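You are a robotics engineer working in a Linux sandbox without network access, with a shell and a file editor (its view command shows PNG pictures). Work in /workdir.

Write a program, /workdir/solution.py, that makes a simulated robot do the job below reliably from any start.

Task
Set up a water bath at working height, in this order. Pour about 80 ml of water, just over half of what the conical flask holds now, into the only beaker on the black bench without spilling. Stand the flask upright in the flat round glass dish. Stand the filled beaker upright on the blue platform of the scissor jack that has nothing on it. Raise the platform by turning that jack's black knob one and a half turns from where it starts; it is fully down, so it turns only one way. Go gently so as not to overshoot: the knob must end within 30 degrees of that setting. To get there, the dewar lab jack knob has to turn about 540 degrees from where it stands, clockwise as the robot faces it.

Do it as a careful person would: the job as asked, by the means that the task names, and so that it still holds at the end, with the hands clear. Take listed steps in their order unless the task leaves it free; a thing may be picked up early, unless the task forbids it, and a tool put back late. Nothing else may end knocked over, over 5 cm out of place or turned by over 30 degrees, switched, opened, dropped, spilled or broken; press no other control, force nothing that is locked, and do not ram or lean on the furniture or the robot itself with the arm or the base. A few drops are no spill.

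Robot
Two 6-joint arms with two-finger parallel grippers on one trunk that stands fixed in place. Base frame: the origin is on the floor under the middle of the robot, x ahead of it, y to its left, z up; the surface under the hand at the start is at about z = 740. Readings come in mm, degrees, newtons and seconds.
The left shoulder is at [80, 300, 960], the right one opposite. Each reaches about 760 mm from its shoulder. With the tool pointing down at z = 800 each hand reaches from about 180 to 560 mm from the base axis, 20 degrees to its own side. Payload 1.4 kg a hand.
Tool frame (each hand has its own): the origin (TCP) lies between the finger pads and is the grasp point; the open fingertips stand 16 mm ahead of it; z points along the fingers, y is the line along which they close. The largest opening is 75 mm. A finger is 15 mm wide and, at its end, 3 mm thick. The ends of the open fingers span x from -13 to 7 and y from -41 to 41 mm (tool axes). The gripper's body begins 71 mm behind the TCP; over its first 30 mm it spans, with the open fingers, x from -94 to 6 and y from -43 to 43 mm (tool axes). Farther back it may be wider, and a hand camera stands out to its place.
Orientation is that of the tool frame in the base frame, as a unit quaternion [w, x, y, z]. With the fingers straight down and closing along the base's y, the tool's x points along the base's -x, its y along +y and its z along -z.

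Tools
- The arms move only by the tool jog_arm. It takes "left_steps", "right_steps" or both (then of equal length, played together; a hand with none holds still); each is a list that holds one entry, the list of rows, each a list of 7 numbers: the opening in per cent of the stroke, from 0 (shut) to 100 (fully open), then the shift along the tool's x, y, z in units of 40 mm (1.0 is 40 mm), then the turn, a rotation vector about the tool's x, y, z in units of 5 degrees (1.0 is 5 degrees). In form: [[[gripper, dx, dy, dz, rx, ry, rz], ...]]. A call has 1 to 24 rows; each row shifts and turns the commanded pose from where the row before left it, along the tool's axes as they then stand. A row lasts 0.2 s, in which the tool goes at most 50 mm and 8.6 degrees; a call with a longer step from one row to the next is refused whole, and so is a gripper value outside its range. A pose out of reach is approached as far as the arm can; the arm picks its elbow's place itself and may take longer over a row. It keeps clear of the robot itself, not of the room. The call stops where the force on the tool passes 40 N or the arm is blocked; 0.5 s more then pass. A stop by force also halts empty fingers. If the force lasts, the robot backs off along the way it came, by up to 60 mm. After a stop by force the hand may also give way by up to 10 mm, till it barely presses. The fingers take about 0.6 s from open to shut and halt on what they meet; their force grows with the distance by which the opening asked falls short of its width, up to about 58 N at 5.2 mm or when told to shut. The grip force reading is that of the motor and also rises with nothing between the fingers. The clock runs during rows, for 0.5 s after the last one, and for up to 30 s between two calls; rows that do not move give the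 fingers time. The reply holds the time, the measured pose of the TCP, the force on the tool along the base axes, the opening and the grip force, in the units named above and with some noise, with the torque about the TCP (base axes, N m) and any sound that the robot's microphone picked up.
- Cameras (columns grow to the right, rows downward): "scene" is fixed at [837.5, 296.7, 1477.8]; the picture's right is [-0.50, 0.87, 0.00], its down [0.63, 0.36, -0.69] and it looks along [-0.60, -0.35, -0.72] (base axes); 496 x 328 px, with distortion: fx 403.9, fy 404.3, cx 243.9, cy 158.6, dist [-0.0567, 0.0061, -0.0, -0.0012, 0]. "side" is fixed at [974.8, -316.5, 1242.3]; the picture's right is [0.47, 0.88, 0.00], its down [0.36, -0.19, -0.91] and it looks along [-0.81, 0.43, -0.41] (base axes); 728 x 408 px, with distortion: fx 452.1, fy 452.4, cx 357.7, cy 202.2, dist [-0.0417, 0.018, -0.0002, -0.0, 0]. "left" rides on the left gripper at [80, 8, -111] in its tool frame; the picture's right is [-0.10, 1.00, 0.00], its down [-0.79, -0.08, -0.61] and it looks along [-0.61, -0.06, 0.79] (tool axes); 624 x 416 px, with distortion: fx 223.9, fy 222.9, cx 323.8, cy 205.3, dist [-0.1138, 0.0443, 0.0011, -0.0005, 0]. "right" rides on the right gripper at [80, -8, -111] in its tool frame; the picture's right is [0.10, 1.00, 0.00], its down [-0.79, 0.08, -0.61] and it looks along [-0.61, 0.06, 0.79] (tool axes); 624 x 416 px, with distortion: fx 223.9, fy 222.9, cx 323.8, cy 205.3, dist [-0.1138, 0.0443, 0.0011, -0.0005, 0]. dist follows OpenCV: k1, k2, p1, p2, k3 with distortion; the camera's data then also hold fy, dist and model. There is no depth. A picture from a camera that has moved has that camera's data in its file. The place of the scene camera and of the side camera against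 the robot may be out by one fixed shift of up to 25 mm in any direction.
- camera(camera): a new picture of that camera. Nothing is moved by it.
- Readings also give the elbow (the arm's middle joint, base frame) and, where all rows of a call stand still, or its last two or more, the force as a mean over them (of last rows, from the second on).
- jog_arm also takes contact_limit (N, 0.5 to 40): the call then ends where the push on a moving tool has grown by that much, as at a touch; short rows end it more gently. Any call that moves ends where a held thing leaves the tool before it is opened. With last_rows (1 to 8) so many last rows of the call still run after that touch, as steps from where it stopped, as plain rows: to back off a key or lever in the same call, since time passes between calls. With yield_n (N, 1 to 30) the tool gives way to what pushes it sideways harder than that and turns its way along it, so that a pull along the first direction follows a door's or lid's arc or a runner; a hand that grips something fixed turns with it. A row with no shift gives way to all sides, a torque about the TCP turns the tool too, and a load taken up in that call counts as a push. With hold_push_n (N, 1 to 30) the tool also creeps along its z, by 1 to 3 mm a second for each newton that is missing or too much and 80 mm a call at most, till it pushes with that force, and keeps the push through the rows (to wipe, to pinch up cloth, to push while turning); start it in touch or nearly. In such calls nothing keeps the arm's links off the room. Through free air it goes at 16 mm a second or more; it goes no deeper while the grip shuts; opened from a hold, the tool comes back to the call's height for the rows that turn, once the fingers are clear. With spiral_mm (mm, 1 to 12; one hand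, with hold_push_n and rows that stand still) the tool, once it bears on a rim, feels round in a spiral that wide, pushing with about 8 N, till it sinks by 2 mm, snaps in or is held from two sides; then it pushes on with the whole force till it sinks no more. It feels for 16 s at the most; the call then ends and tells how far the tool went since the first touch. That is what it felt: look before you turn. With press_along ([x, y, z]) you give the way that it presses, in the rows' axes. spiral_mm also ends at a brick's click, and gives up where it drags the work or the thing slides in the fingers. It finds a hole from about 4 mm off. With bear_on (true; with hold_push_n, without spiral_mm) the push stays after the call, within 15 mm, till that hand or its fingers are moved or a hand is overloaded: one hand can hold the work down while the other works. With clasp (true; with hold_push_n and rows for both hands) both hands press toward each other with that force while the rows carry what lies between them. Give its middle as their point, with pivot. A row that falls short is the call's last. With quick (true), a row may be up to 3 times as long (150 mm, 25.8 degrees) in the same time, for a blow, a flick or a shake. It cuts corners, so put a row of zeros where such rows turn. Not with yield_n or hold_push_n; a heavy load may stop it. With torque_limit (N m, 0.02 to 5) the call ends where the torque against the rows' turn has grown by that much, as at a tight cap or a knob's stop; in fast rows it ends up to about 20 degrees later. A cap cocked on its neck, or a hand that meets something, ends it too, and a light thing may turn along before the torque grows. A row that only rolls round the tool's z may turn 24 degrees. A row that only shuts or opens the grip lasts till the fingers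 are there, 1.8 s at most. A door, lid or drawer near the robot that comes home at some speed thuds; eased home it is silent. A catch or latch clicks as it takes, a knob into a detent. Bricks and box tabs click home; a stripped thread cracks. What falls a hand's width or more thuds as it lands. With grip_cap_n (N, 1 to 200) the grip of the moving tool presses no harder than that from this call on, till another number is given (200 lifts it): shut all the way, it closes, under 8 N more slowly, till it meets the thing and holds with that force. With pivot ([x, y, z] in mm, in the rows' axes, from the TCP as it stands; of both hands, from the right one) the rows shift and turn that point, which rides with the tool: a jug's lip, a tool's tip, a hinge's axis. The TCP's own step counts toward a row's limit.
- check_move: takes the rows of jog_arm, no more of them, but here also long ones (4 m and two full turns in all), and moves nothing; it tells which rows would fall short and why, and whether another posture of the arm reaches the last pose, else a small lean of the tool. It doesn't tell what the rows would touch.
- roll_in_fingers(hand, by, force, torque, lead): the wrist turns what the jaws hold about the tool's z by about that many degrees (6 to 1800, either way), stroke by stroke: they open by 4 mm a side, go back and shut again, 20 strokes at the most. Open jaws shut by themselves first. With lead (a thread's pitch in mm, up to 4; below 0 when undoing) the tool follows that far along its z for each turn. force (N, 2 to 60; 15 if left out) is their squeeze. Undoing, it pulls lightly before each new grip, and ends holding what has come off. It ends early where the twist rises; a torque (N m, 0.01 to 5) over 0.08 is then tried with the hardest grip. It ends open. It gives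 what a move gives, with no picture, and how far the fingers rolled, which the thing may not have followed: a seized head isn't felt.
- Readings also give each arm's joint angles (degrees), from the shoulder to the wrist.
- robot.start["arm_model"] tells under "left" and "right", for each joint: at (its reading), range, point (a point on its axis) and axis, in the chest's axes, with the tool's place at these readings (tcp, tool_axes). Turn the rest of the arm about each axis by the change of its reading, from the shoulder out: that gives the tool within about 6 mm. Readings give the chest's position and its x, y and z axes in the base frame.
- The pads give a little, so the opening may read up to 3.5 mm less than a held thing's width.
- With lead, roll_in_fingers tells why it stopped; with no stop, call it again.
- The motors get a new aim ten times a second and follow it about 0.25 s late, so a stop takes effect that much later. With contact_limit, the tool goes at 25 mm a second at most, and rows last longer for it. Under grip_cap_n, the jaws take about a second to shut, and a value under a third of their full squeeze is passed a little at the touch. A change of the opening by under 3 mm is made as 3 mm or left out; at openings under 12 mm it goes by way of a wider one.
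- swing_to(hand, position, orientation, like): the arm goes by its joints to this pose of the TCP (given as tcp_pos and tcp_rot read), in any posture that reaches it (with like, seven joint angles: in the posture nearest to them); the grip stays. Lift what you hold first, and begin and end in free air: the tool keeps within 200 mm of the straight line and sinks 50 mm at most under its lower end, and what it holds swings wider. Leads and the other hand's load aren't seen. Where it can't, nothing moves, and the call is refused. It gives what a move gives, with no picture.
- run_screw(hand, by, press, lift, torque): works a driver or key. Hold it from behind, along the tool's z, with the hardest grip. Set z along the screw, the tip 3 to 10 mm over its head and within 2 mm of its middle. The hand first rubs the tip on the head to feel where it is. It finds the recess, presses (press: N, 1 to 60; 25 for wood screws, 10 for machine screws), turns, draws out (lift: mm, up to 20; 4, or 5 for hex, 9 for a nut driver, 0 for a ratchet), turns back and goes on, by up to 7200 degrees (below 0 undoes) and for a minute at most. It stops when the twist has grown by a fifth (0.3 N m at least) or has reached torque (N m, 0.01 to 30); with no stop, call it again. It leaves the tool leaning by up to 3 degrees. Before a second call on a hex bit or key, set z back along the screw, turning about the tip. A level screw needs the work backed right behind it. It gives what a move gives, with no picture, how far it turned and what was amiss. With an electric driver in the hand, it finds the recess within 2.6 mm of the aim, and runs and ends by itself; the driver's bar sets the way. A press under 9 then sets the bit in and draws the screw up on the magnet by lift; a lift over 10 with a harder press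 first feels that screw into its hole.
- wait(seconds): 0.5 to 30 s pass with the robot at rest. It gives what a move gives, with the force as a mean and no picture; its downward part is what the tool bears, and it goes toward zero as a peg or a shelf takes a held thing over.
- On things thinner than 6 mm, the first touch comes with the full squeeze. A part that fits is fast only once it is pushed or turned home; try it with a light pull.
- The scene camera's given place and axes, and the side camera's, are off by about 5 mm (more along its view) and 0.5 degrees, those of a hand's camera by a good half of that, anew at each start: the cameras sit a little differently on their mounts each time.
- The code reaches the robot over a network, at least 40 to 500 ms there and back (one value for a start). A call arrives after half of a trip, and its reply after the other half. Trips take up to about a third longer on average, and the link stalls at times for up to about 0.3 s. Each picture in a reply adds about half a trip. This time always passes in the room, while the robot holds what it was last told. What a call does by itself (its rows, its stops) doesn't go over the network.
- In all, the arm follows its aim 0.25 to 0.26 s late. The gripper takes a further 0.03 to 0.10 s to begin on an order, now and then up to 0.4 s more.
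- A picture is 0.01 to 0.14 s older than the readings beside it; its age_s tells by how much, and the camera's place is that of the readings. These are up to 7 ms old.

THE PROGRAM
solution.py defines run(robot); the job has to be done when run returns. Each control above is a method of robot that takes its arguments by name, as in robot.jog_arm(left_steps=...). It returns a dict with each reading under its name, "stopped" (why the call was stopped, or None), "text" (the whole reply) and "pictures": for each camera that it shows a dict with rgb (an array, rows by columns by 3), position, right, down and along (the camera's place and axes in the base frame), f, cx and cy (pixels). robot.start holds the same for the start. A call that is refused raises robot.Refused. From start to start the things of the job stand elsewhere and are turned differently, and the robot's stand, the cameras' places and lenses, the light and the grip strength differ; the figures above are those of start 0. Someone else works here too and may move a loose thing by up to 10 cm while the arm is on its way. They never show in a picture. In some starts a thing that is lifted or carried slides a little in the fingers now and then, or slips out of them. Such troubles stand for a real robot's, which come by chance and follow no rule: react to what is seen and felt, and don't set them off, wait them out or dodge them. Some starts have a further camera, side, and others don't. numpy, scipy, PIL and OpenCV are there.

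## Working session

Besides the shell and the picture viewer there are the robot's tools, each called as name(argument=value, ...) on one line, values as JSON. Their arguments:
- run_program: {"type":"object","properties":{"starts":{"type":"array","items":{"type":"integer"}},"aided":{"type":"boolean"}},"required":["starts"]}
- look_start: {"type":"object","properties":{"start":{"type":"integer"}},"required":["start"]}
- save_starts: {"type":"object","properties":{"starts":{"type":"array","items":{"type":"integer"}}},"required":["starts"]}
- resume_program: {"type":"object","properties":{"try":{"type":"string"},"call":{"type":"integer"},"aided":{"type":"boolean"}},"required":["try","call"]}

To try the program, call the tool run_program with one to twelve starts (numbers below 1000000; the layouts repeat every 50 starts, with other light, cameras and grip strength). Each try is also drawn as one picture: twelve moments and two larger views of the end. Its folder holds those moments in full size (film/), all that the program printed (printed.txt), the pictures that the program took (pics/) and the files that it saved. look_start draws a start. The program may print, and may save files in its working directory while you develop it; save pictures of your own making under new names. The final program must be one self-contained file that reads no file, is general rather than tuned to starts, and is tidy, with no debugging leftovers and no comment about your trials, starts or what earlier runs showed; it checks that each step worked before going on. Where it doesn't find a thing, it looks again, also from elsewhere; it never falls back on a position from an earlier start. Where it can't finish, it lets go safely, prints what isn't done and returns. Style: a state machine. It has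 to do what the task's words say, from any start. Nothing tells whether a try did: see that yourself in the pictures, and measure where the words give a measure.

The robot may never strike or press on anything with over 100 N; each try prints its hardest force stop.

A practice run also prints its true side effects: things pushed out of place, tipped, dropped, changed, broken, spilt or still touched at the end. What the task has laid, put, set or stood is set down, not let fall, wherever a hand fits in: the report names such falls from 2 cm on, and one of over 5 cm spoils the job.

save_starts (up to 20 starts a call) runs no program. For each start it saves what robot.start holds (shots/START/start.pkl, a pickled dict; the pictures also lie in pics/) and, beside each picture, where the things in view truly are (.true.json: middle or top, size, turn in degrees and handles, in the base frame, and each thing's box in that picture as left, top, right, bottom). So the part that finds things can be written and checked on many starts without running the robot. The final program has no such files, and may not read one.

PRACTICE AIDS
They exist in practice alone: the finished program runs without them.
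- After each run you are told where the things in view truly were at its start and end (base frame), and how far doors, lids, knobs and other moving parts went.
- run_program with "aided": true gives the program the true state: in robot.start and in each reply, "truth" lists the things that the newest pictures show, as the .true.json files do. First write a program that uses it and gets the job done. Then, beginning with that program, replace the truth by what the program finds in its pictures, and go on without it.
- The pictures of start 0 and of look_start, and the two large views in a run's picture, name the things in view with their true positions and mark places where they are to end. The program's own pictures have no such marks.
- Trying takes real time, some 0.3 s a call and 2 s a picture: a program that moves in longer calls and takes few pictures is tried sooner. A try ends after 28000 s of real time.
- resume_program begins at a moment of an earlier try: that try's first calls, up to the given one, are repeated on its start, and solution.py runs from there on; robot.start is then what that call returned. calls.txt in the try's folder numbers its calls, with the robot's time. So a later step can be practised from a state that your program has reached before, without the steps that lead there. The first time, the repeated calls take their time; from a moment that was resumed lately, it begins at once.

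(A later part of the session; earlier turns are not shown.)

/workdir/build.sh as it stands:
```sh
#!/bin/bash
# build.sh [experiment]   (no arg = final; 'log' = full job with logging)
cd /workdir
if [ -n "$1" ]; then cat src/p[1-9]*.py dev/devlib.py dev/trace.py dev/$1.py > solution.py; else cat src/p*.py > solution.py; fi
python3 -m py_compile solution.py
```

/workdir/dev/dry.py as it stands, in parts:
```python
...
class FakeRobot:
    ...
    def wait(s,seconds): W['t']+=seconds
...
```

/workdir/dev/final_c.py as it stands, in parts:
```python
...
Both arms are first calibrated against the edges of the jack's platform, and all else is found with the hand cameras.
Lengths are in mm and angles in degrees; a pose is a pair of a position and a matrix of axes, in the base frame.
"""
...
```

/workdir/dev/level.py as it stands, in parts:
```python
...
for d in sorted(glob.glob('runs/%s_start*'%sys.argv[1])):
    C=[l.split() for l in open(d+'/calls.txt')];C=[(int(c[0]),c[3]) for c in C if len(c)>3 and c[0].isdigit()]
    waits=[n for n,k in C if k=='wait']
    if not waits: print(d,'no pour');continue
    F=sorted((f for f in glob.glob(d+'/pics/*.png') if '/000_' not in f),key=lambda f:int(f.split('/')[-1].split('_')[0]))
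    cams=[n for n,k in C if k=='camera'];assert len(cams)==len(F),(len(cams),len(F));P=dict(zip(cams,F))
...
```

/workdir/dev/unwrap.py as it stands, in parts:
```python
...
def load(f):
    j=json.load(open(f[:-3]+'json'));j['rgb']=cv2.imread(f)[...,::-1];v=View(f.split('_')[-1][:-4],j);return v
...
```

```bash
cd /workdir && cat src/p7_rig.py
```

```text
# ---------------------------------------------------------------- both arms in the room

PARKED = np.array([-8.0, 0, 85, 60, 90, 0])
SURVEY_VIEWS = (((-70, 230, -30, 58, 330), (-150, 320, 0, 62, 290), (-70, 230, 25, 55, 330)),
                ((20, 220, 0, 55, 280), (-170, 120, 0, 60, 280), (-120, 420, 0, 62, 280)))
OTHER = {"left": "right", "right": "left"}
JACK_VIEWS = ((0, 52, 320), (-45, 58, 290), (35, 50, 335), (-20, 65, 300), (15, 45, 360))


class Rig:
    """The two arms, what is known of the bench, and the moves and looks that the steps are made of."""

    def __init__(self, robot):
        self.robot = robot
        self.calibration = Calibration()
        self.arms = {hand: Arm(robot, hand, self.calibration) for hand in SIDE}
        self.places, self.leans = {}, {}
        self.rough_jack, self.ceiling = None, 925.0

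    @property
    def jack(self):
        return self.calibration.jack or self.rough_jack

    def axes_of(self, thing):
        return turn(self.leans.get(thing, np.zeros(3)))

    def room(self, hand, without=(), other=None):
        """What this hand must keep clear of; `other` stands in for the other arm's joint angles."""
        neighbour = self.arms[OTHER[hand]]
        posts = [(place, radius, place[2] + top) for thing, place in self.places.items() if thing not in without
                 for radius, top in thing.posts]
        if other is None or neighbour.thing is not None:
            other = neighbour.q
        balls = arm_balls(neighbour, other, neighbour.width)
        if neighbour.thing is not None:
            balls = np.vstack([balls, balls_at(neighbour.thing.balls(), neighbour.load_pose)])
        return Room(self.jack, posts, balls, self.ceiling)

    def go(self, hand, pose):
        """Takes an empty hand to a pose by a free way; the other arm makes room if it must."""
        arm = self.arms[hand]
        q = arm.joints(pose)
        if self.room(hand).arm_gaps(arm_balls(arm, q)).min() < 15:
            self.park(OTHER[hand])
        path = find_route(arm, q, self.room(hand))
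        if path is None and self.park(OTHER[hand]):
            path = find_route(arm, q, self.room(hand))
        if path is None:
            raise Trouble("the %s arm has no free way" % hand)
        arm.sag = np.zeros(6)
        if arm.follow_joints(path):
            raise Trouble("the %s arm was stopped on its way" % hand)

    def park(self, hand):
        """Draws an empty arm back out of the way. Returns whether it moved."""
        arm = self.arms[hand]
        if arm.thing is not None or abs(arm.target - PARKED).max() < 1:
            return False
        path = find_route(arm, PARKED, self.room(hand))
        if path is None:
            return False
        arm.sag = np.zeros(6)
        arm.follow_joints(path)
        arm.regain_step()
        return True

    def viewpoint(self, hand, point, az, elevation, distance, above=22.0, room=None):
        """The free pose nearest to the wanted one from which the hand's camera sees a point, or None."""
        room = room or self.room(hand, other=PARKED)
        options = sorted(itertools.product((0, -10, 10, -20, 20, -35, 35, -50, 50), (0, -6, 6, -13, 13, 20),
                                           (0, -20, 20, -40, 40), (0, 40)),
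                         key=lambda o: abs(o[0]) + 2 * abs(o[1]) + abs(o[2]) / 4 + o[3] / 2)
        for more_az, more_elevation, roll, more_distance in options:
            pose = look_pose(hand, point, az + more_az, elevation + more_elevation, distance + more_distance, above, roll)
            q = self.calibration.joints_for(hand, pose)
            eye = pose[0] + pose[1] @ CAMERA_PLACE[hand]
            if joint_margin(q) > 5 and room.clearance(self.arms[hand], q) > 15 and not room.hides(eye, point):
                return pose
        return None

    def look_at(self, hand, point, swing, elevation, distance, spread=0.3):
        """A picture of a point, taken `swing` degrees off the line from the shoulder, inward if positive."""
        az = azimuth(point - arm_root(hand)) + swing * SIDE[hand]
        pose = self.viewpoint(hand, point, az, elevation, distance)
        if pose is None:
            return None
        self.go(hand, pose)
        return self.arms[hand].look(spread)

    def find_jack(self):
        """Finds the jack and calibrates both arms against it."""
        for arm in self.arms.values():
            arm.grip(75)
            arm.move(moved(arm.aim, max(0.0, 960 - arm.aim[0][2]) * UP))
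            arm.regain_step()
        first = [View(name, picture) for name, picture in self.robot.start["pictures"].items()]
        for view in first:
            if view.name in SIDE:
                view.hide_hand(75)
        self.rough_jack = find_platform(first, (540, 0), 300)[0]
        self.calibration.jack = None
        if not any(self.sight_jack(hand) for hand in ("right", "left")):
            raise Trouble("the empty scissor jack was not found")
        for hand in ("right", "left"):
            self.calibrate(hand)

    def sight_jack(self, hand):
        """Looks for the platform with one hand, and tells by its sides' lengths which way the jack faces."""
        for spot in (self.rough_jack.origin, (540, 0), (540, -200), (540, 200)):
            view = self.look_at(hand, at_height(spot, PLATE_TOP), 0, 52, 320)
            jack, share = find_platform([view], spot, 260) if view else (None, 0)
            if share > 0.6:
                break
        else:
            return False
        self.rough_jack = jack
        views = [view] + [self.look_at(hand, at_height(jack.origin, PLATE_TOP), *way) for way in JACK_VIEWS[1:3]]
        trials = []
        for yaw in (jack.yaw - 90, jack.yaw, jack.yaw + 90):
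            if abs(yaw) < 70:
                trial = Calibration(Jack(*jack.origin[:2], yaw))
                for view in filter(None, views):
                    trial.add(copy.deepcopy(view), 1.3 if len(trial.views) < 2 else 0.5)
                trials.append(trial)
        best = max(trials, key=Calibration.merit)
        if len(best.views) >= 2:
            vars(self.calibration).update(vars(best))
        return self.calibration.jack is not None

    def calibrate(self, hand):
        for way in JACK_VIEWS:
            count = sum(view.name == hand for view in self.calibration.views)
            if count >= 3:
                return
            self.look_at(hand, at_height(self.jack.origin, PLATE_TOP), *way, spread=1.3 if count < 2 else 0.5)
        if sum(view.name == hand for view in self.calibration.views) < 2:
            raise Trouble("the %s camera could not be aligned with the jack" % hand)

    def jack_has_moved(self, hand):
        view = self.look_at(hand, at_height(self.jack.origin, PLATE_TOP), *JACK_VIEWS[0])
        jack, share = find_platform([view], self.jack.origin, 240) if view else (None, 0)
        return share > 0.6 and apart(jack.origin, self.jack.origin) > 10

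    def free_places(self, thing, centre, half, cell, unsure=(), ruled_out=()):
        """Places on the bench round `centre` where the thing could be standing."""
        places = plan_grid(centre, half, cell, BENCH).reshape(-1, 3)
        room = Room(self.jack, [(place, other.radius, BENCH + 50) for other, place in self.places.items()
                                if other not in (thing, *unsure) and place[2] < BENCH + 20]
                    + [(place, 0, BENCH + 50) for place in ruled_out])
        gap = room.gaps(np.c_[places + 6 * UP, np.zeros(len(places))], bench=False)
        own = self.jack.to_own(places)
        return places[(gap > thing.radius - 12) & (own[:, 0] > BENCH_EDGE) & (own[:, 0] < 190) & (abs(own[:, 1]) < 520)]

    def search(self, thing, views, places):
        """The best of these places for a thing, and its match. Taller glassware is masked, as its rings mislead."""
        poses = {other: (place, self.axes_of(other)) for other, place in self.places.items()}
        poses.update({arm.thing: arm.load_pose for arm in self.arms.values() if arm.thing is not None})
        views = [copy.copy(view) for view in views if view is not None]
        for view, other in itertools.product(views, poses):
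            if other.height > thing.height:
                other.hide_in(view, poses[other])
        return thing.search(views, places.reshape(-1, 3), self.axes_of(thing))

    def spot(self, thing, view):
        """Where one picture shows the thing near its last known place, or None."""
        known = self.places[thing]
        places = self.free_places(thing, known, 125, 3.0) if known[2] == BENCH else plan_grid(known, 60, 3.0, known[2])
        place, match = self.search(thing, [view], places)
        return place if match > thing.threshold else None

    def survey(self, things, ruled_out=()):
        """Searches the work area for these things from more and more viewpoints, in the end on the platform too."""
        missing, views = list(things), {hand: [] for hand in SIDE}
        self.ceiling = 890.0
        for ways in SURVEY_VIEWS:
            for hand in SIDE:
                for ahead, aside, *way in ways:
                    views[hand].append(self.look_at(hand, self.jack.to_base([ahead, aside * SIDE[hand], BENCH]), *way))
                self.park(hand)
            for thing in list(missing):
                areas = [(hand, self.free_places(thing, self.jack.to_base([-30, 250 * side, 0]), 300, 4.0, missing, ruled_out))
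                         for hand, side in SIDE.items()]
                if ways is SURVEY_VIEWS[-1]:
                    areas += [(hand, self.jack.to_base(plan_grid((0, 0), 100, 4.0, PLATE_TOP))) for hand in SIDE]
                self.leans.pop(thing, None)
                place, match = max((self.search(thing, views[hand], places) for hand, places in areas), key=lambda found: found[1])
                if match > thing.threshold:
                    self.places[thing] = place
                    missing.remove(thing)
            if not missing:
                self.ceiling = None
                return
        raise Trouble("not found: the " + ", the ".join(thing.name for thing in missing))

    def locate(self, thing, hand):
        """Looks at a thing from close by until two looks in a row agree on where it stands."""
        last, ruled_out = self.places.get(thing), []
        for attempt in range(3):
            if attempt or thing not in self.places:
                self.survey([thing], ruled_out)
            for swing in (0, -30, 25):
                view = self.look_at(hand, self.places[thing] + 0.3 * thing.height * UP, swing, 52, 260)
                place = view and self.spot(thing, view)
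                if place is not None:
                    self.places[thing] = place
                    if last is not None and np.linalg.norm(place - last) < 7:
                        return place
                    last = place
            ruled_out.append(self.places[thing])
        raise Trouble("the %s could not be located" % thing.name)

    def margin(self, hand, poses, room, opening=75.0, load=None, enough=-90.0):
        """The least of joint margin (degrees) and clearance (mm) over these poses; stops early below `enough`."""
        least = np.inf
        for pose in poses:
            q = self.calibration.joints_for(hand, pose)
            least = min(least, joint_margin(q))
            if least > enough:
                least = min(least, room.clearance(self.arms[hand], q, opening, load))
            if least <= enough:
                break
        return least

    def best(self, hand, options, poses_of, room, opening=75.0, load=None, plenty=25.0):
        """The first of the options with plenty of margin, else the one with the most: (option, margin)."""
        best = (None, -20.0)
        for option in options:
            margin = self.margin(hand, poses_of(option), room, opening, load, best[1])
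            if margin > best[1]:
                best = (option, margin)
            if margin >= plenty:
                break
        return best

    def carry(self, hand, goal):
        """Takes the held thing to a tool pose in free air: up as far as needed, round the shoulder, and down."""
        arm, root = self.arms[hand], arm_root(hand)
        start = arm.aim

        def route(height, inward):
            ends = [(at_height(p, max(p[2], height)), R) for p, R in (start, goal)]
            bearings, radii = zip(*((azimuth(p - root), np.hypot(*(p - root)[:2])) for p, _ in ends))
            turning = [rot_z(-bearing) @ R for bearing, (_, R) in zip(bearings, ends)]
            swing, twist = wrap(bearings[1] - bearings[0]), turn_of(turning[1] @ turning[0].T)
            across = [(at_height(root + (np.interp(t, (0, 1), radii) - inward * np.sin(np.pi * t)) * heading(bearings[0] + swing * t),
                                 np.interp(t, (0, 1), (ends[0][0][2], ends[1][0][2]))),
                       rot_z(bearings[0] + swing * t) @ turn(twist * t) @ turning[0]) for t in np.linspace(0, 1, 13)]
            return [start, *across, goal]

        def poses_of(option):
            stations = route(*option)
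            return [pose for a, b in zip(stations, stations[1:]) for pose in between(a, b, 25, 8)]

        lowest = max(start[0][2], goal[0][2])
        options = [(lowest + up, inward) for up in (0, 30, 60, 100, 140) for inward in (0, 50, -50, 100, -100)]
        for enough in (6.0, 0.0):
            room = self.room(hand)
            wanted = min(15.0, self.margin(hand, (start, goal), room, arm.width, arm.load_balls) - 1)
            option, margin = self.best(hand, options, poses_of, room, arm.width, arm.load_balls, wanted)
            if margin >= min(wanted, enough) and margin > -12:
                return arm.convey(smooth(route(*option), 14, 3))
            self.park(OTHER[hand])
        raise Trouble("there is no free way for the %s" % arm.thing.name)
```

```bash
cd /workdir && cat > dev/pics.py <<'EOF'
"""pics.py RUNDIR call call ... : contact sheet of the pictures taken at these calls"""
import sys,glob,cv2,numpy as np,json
d=sys.argv[1]
C=[l.split() for l in open(d+'/calls.txt')];C=[(int(c[0]),float(c[1]),c[3]) for c in C if len(c)>3 and c[0].isdigit()]
F=sorted((f for f in glob.glob(d+'/pics/*.png') if '/000_' not in f),key=lambda f:int(f.split('/')[-1].split('_')[0]))
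cams=[(n,t) for n,t,k in C if k=='camera'];P={n:(t,f) for (n,t),f in zip(cams,F)}
lo,hi=int(sys.argv[2]),int(sys.argv[3]);T=[]
for n in sorted(P):
    if lo<=n<=hi:
        t,f=P[n];im=cv2.imread(f);im=np.clip(255*(im/200.)**0.75,0,255).astype(np.uint8)
        j=json.load(open(f[:-3]+'json'));print(n,t,f,np.round(j['position'],1),np.round(j['along'],3))
        cv2.putText(im,'%d %.0fs %s'%(n,t,f.split('/')[-1]),(4,410),0,.55,(0,255,255),1);T.append(im)
T+=[T[0]*0]*(-len(T)%2)
cv2.imwrite('/tmp/pics.png',np.vstack([np.hstack(T[i:i+2]) for i in range(0,len(T),2)]))
EOF
python3 dev/pics.py runs/072_start213 358 390; awk '$2>70 && $2<200' runs/072_start213/calls.txt | tr '\n' ';'
```

```text
360 449.9 runs/072_start213/pics/403_left.png [311.6 267.6 854.2] [ 0.958 -0.258 -0.129]
363 453.2 runs/072_start213/pics/406_left.png [331.7 266.7 838.5] [ 0.959 -0.253 -0.126]
374 467.8 runs/072_start213/pics/417_left.png [372.3 260.9 815.9] [ 0.964 -0.258  0.058]
386 486.3 runs/072_start213/pics/430_right.png [ 407.2  -54.3 1048.4] [ 0.564  0.652 -0.506]
389 489.9 runs/072_start213/pics/433_left.png [ 364.3  377.2 1016.1] [ 0.674 -0.47  -0.569]
50 70.6 s jog_arm;51 71.6 s jog_arm;52 71.6 s camera;53 73.7 s jog_arm;54 74.7 s jog_arm;55 74.7 s camera;56 76.5 s jog_arm;57 77.4 s jog_arm;58 78.4 s jog_arm;59 80.8 s jog_arm;60 81.7 s jog_arm;61 82.7 s jog_arm;62 84.3 s jog_arm;63 85.3 s jog_arm;64 86.9 s jog_arm;65 88.8 s jog_arm;66 89.8 s jog_arm;67 89.9 s camera;68 91.0 s jog_arm;69 92.2 s jog_arm;70 93.4 s jog_arm;71 94.3 s jog_arm;72 95.3 s jog_arm;73 95.4 s camera;74 97.1 s jog_arm;75 98.1 s jog_arm;76 100.2 s jog_arm;77 101.2 s jog_arm;78 102.2 s jog_arm;79 103.1 s jog_arm;80 104.3 s jog_arm;81 107.5 s jog_arm;82 108.4 s jog_arm;83 111.4 s jog_arm;84 115.4 s jog_arm;85 116.3 s jog_arm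;86 116.4 s camera;87 118.8 s jog_arm;88 119.8 s jog_arm;89 119.8 s camera;90 122.0 s jog_arm;91 123.0 s jog_arm;92 123.0 s camera;93 124.8 s jog_arm;94 125.7 s jog_arm;95 125.8 s camera;96 127.9 s jog_arm;97 130.5 s jog_arm;98 131.5 s jog_arm;99 131.5 s camera;100 133.5 s jog_arm;101 134.5 s jog_arm;102 134.5 s camera;103 136.3 s jog_arm;104 137.3 s jog_arm;105 137.3 s camera;106 139.9 s jog_arm;107 145.4 s jog_arm;108 146.3 s jog_arm;109 146.4 s camera;110 148.1 s jog_arm;111 150.1 s jog_arm;112 151.0 s jog_arm;113 151.1 s camera;114 153.2 s jog_arm;115 154.2 s jog_arm;116 154.2 s camera;117 156.2 s jog_arm;118 157.2 s jog_arm;119 158.2 s jog_arm;120 160.3 s jog_arm;121 161.3 s jog_arm;122 162.5 s jog_arm;123 163.4 s jog_arm;124 165.0 s jog_arm;125 166.9 s jog_arm;126 167.9 s jog_arm;127 168.0 s camera;128 169.4 s jog_arm;129 170.6 s jog_arm;130 171.3 s jog_arm;131 172.3 s jog_arm;132 172.3 s camera;133 174.2 s jog_arm;134 175.2 s jog_arm;135 177.3 s jog_arm;136 178.3 s jog_arm;137 179.2 s jog_arm;138 180.2 s jog_arm;139 181.2 s jog_arm;140 184.3 s jog_arm;141 186.7 s jog_arm;142 187.7 s jog_arm;143 187.8 s camera;144 189.7 s jog_arm;145 190.7 s jog_arm;146 190.7 s camera;147 192.1 s jog_arm;148 194.8 s jog_arm;149 195.8 s jog_arm;150 195.9 s camera;151 198.0 s jog_arm;152 198.9 s jog_arm;153 199.0 s camera;
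```

View /tmp/pics.png

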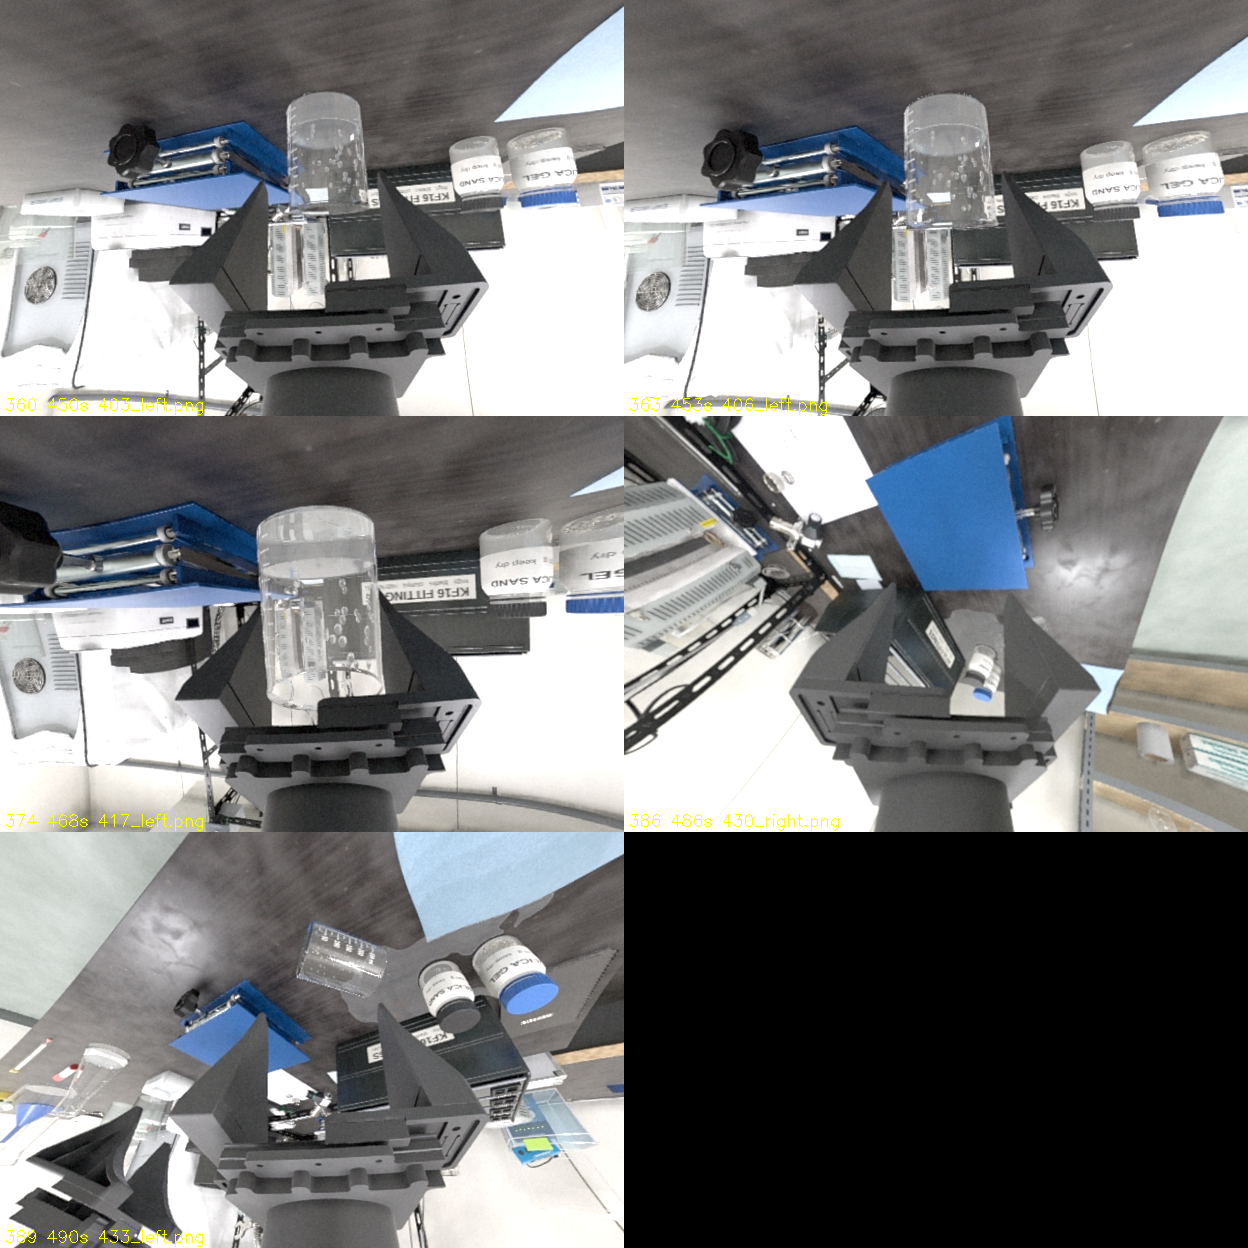

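```bash
cd /workdir && time python3 dev/level.py 072; cat dev/e17.py; cat dev/devlib.py
```

```text
start212 match 1.06 ml 78
start213 match 1.07 ml 72
start214 match 1.07 ml 73
start215 match 1.05 ml 79
start216 match 0.96 ml 79
start217 match 1.06 ml 76
start218 match 0.96 ml 80
start219 match 1.00 ml 72
start220 match 1.09 ml 84
start221 match 1.08 ml 84
start222 match 1.10 ml 78
start223 match 1.04 ml 76

def run(robot):
    a=Arm(robot,'left',Calibration());a.opening=(a.width-4)/.75
    p,R=a.reading;az=azimuth(p-arm_root('left'));top=p+110*UP-40*heading(az)
    a._send(smooth([a.command,(top,R)],10,3))
    c=(top,rot_z(az)@rot_y(90-8));a._send(smooth([a.command,c],10,2))
    print(a._send([(c[0],c[1]@rot_z(x)) for x in np.arange(2,113,2)]));robot.wait(seconds=25);print(a.q,a.width)


import pickle,time
LOG=[];LAST=[{}];QLOG=[];LAST=[{}];TAG=['']
np.set_printoptions(precision=2,suppress=True,linewidth=170)
_look=Arm.glance
def look(self,*a,**k):
    v=_look(self,*a,**k);c=copy.copy(v);c.layers={};c.free=np.packbits(c.free);c.rgb=cv2.imencode('.png',c.rgb)[1];LOG.append(dict(tag=TAG[0],v=c,truth=LAST[0].get('truth'),t=LAST[0]['time_s'],pose=self.pose,width=self.width,grasp=self.grasp if self.thing else None,thing=self.thing and self.thing.name));return v
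Arm.glance=look
_look2=Arm.look
def look2(self,*a,**k):
    v=_look2(self,*a,**k);l=LOG[-1];l['v'].p,l['v'].R,l['v'].slack=v.p,v.R,v.slack;l['pose']=self.pose;j=self.calibration.jack;l['jack']=j and (*j.origin[:2],j.yaw);return v
Arm.look=look2
_read0=Arm.read
def read0(self,reply):
    _read0(self,reply);self.reply=reply;self.force=np.array(reply.get(self.hand+'_mean force',reply[self.hand+'_contact_force']),float)
Arm.read=read0
_send=Arm._send
def send(self,commands,**k):
    r=_send(self,commands,**k)
    QLOG.append(dict(tag=TAG[0],hand=self.hand,cmd=inverse(self.hand,self.command),q=self.q,target=self.target,dir=self.direction,sag=self.sag,n=len(commands),force=self.force,t=self.reply['time_s'],width=self.width,truth=self.reply.get('truth'),pose=self.pose,stopped=r,grasp=self.grasp if self.thing else None,mass=self.mass,aim=self.aim,gf=self.reply.get(self.hand+'_gripper_force')));return r
Arm._send=send
def dump(rig):
    out=[]
    for l in LOG:
        out.append({**l,'v':l['v'].__dict__})
    j=rig.jack
    pickle.dump(dict(views=out,q=QLOG,jack=(*j.origin[:2],j.yaw),errors=rig.calibration.errors),open('log.pkl','wb'))
NAMES=(('flask','conical flask'),('beaker','lab beaker'),('dish','petri dish'))
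def truth(r,name): return next((t for t in r.get('truth',[]) if t['name']==name),None)
def true_jack(robot):
    J=truth(robot.start,'dewar lab jack top');return Jack(J['top'][0],J['top'][1],J['yaw']+90)
def true_places(rig,r):
    tj=true_jack(rig.robot);o={}
    for k,n in NAMES:
        t=truth(r,n)
        if t: o[k]=at_height(rig.jack.to_base(tj.to_own(np.array(t['centre'])+(2*heading(t['yaw']) if k=='beaker' else 0))),BENCH)
    return o
def tell(rig,tag,h='right'):
    a=rig.arms[h];r=a.reply;o=[]
    for t in r.get('truth',[]):
        if t['name'] in('conical flask','lab beaker','petri dish'): o.append((t['name'][:7],t['centre'],t['tilt']))
        if t['name']=='dewar lab jack knob': o.append(('knob',t['now']))
    print(tag,'t',r['time_s'],'err',a.pose[0]-a.aim[0],'dq',a.q-a.target,'w',a.width,'F',a.force,o)
class Spy:
    def __init__(s,r): s.r=r;s.start=r.start;s.Refused=r.Refused
    def __getattr__(s,n):
        f=getattr(s.r,n)
        def g(**k):
            r=f(**k);LAST[0]={**LAST[0],**r};return r
        return g
real	0m41.264s
user	0m40.507s
sys	0m0.872s
```

View /tmp/level.png

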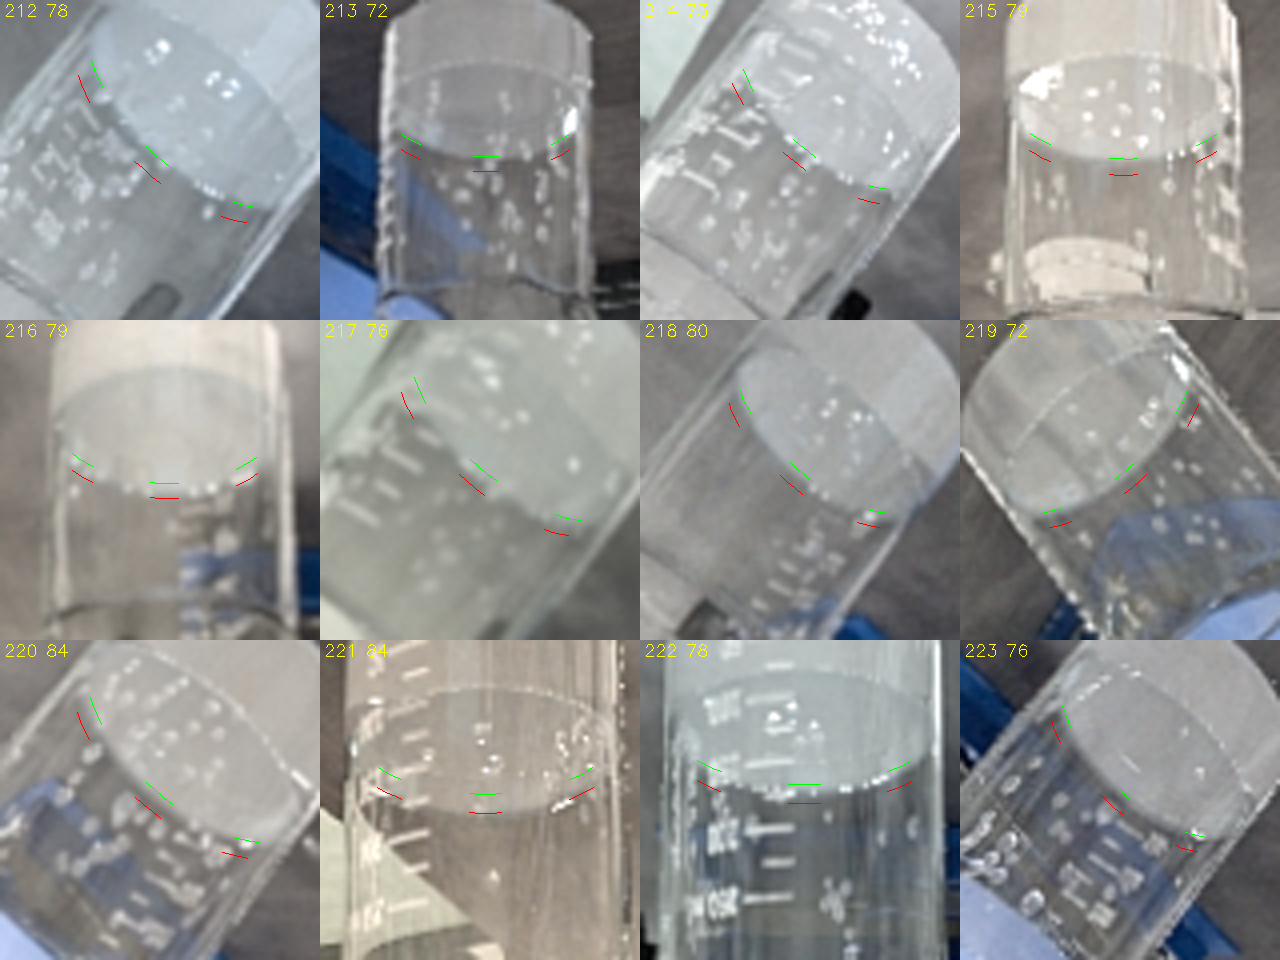

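View /workdir/runs/072_start219/film.png

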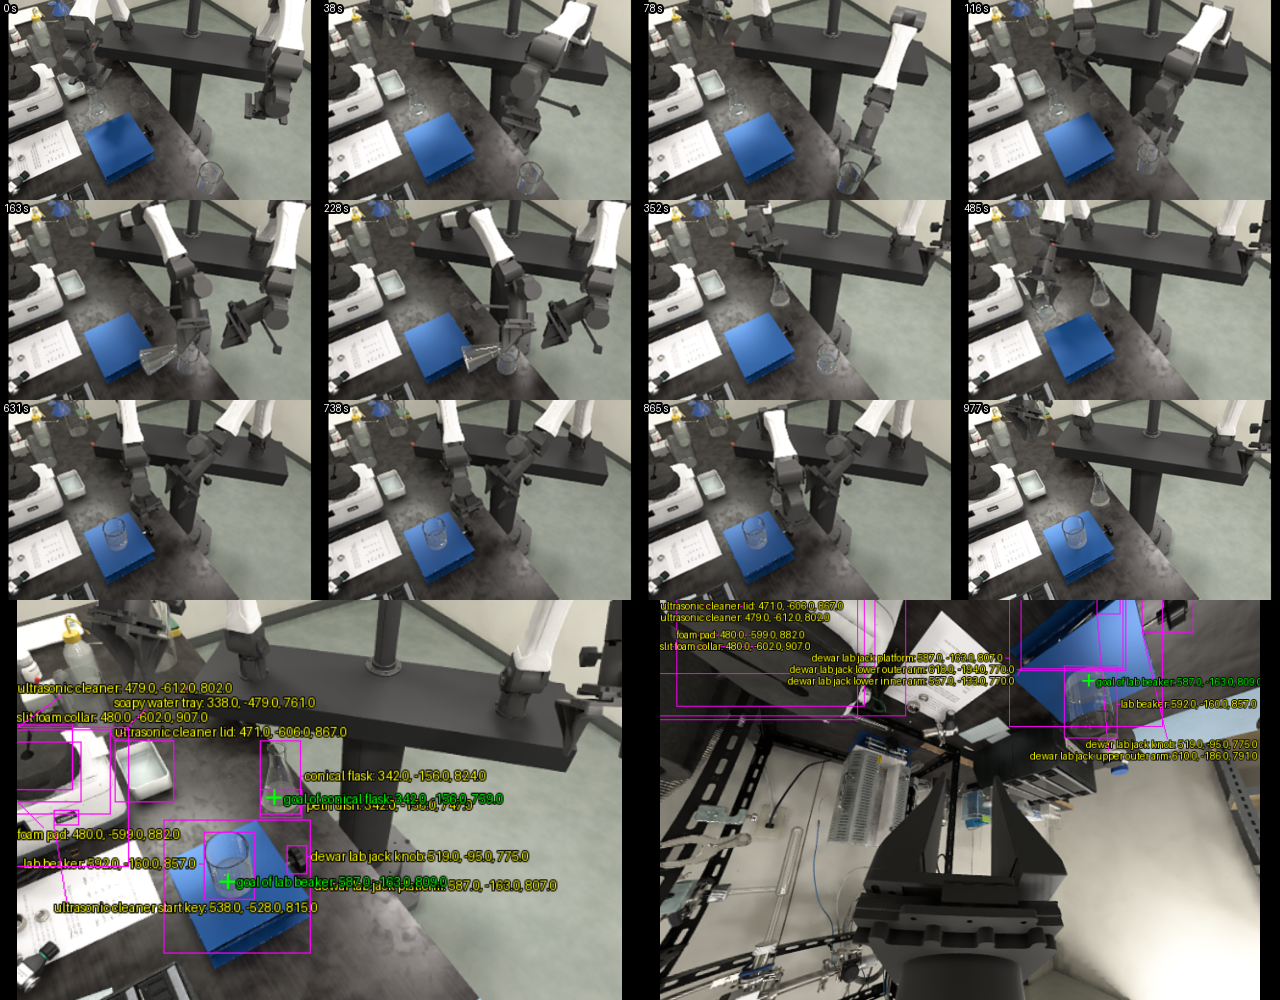

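View /workdir/runs/072_start220/film.png

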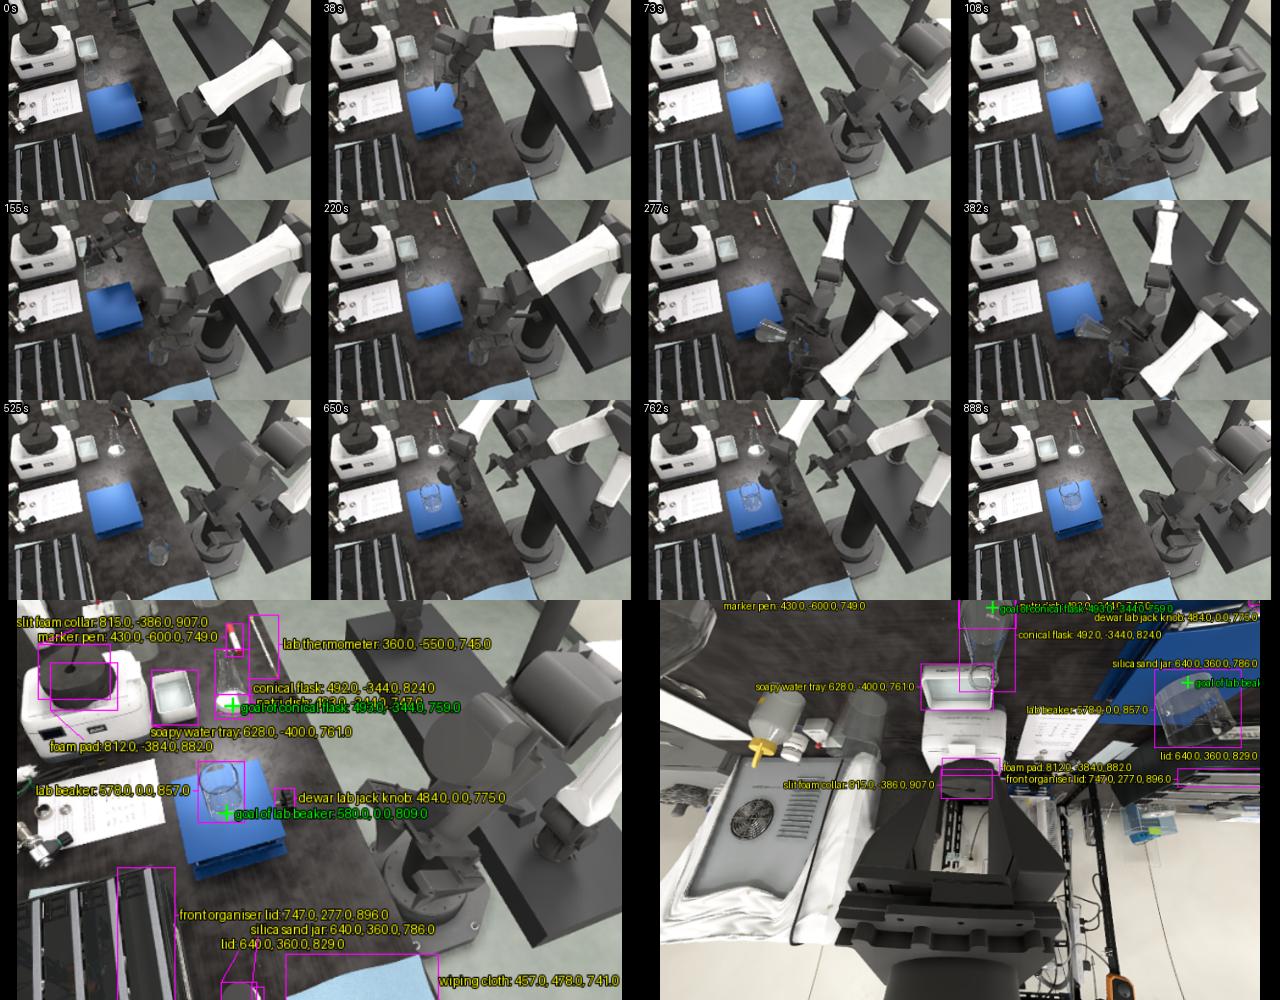

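```bash
cd /workdir && cat > dev/e18.py <<'EOF'


def run(robot):
    def tell(r):
        print(r['time_s'], r['left_tcp_pos'], r['left_grip_width'], r.get('stopped'),
              [(t['centre'], t.get('tilt'), t['yaw']) for t in r.get('truth', []) if t['name'] == 'lab beaker'])
    tell(robot.start); print(robot.start['text'][:700])
    for cam in ('left', 'scene', 'side'):
        try:
            r = robot.camera(camera=cam)
            print(cam, r.get('time_s'), [(t['centre'], t.get('tilt'), t['yaw']) for t in r.get('truth', []) if t['name'] == 'lab beaker'])
        except robot.Refused as e:
            print(e)
    tell(robot.wait(seconds=2))
    robot.camera(camera='left')
EOF
cat src/p[1-9]*.py dev/e18.py > solution.py && python3 -m py_compile solution.py
```

```text
(no output)
```

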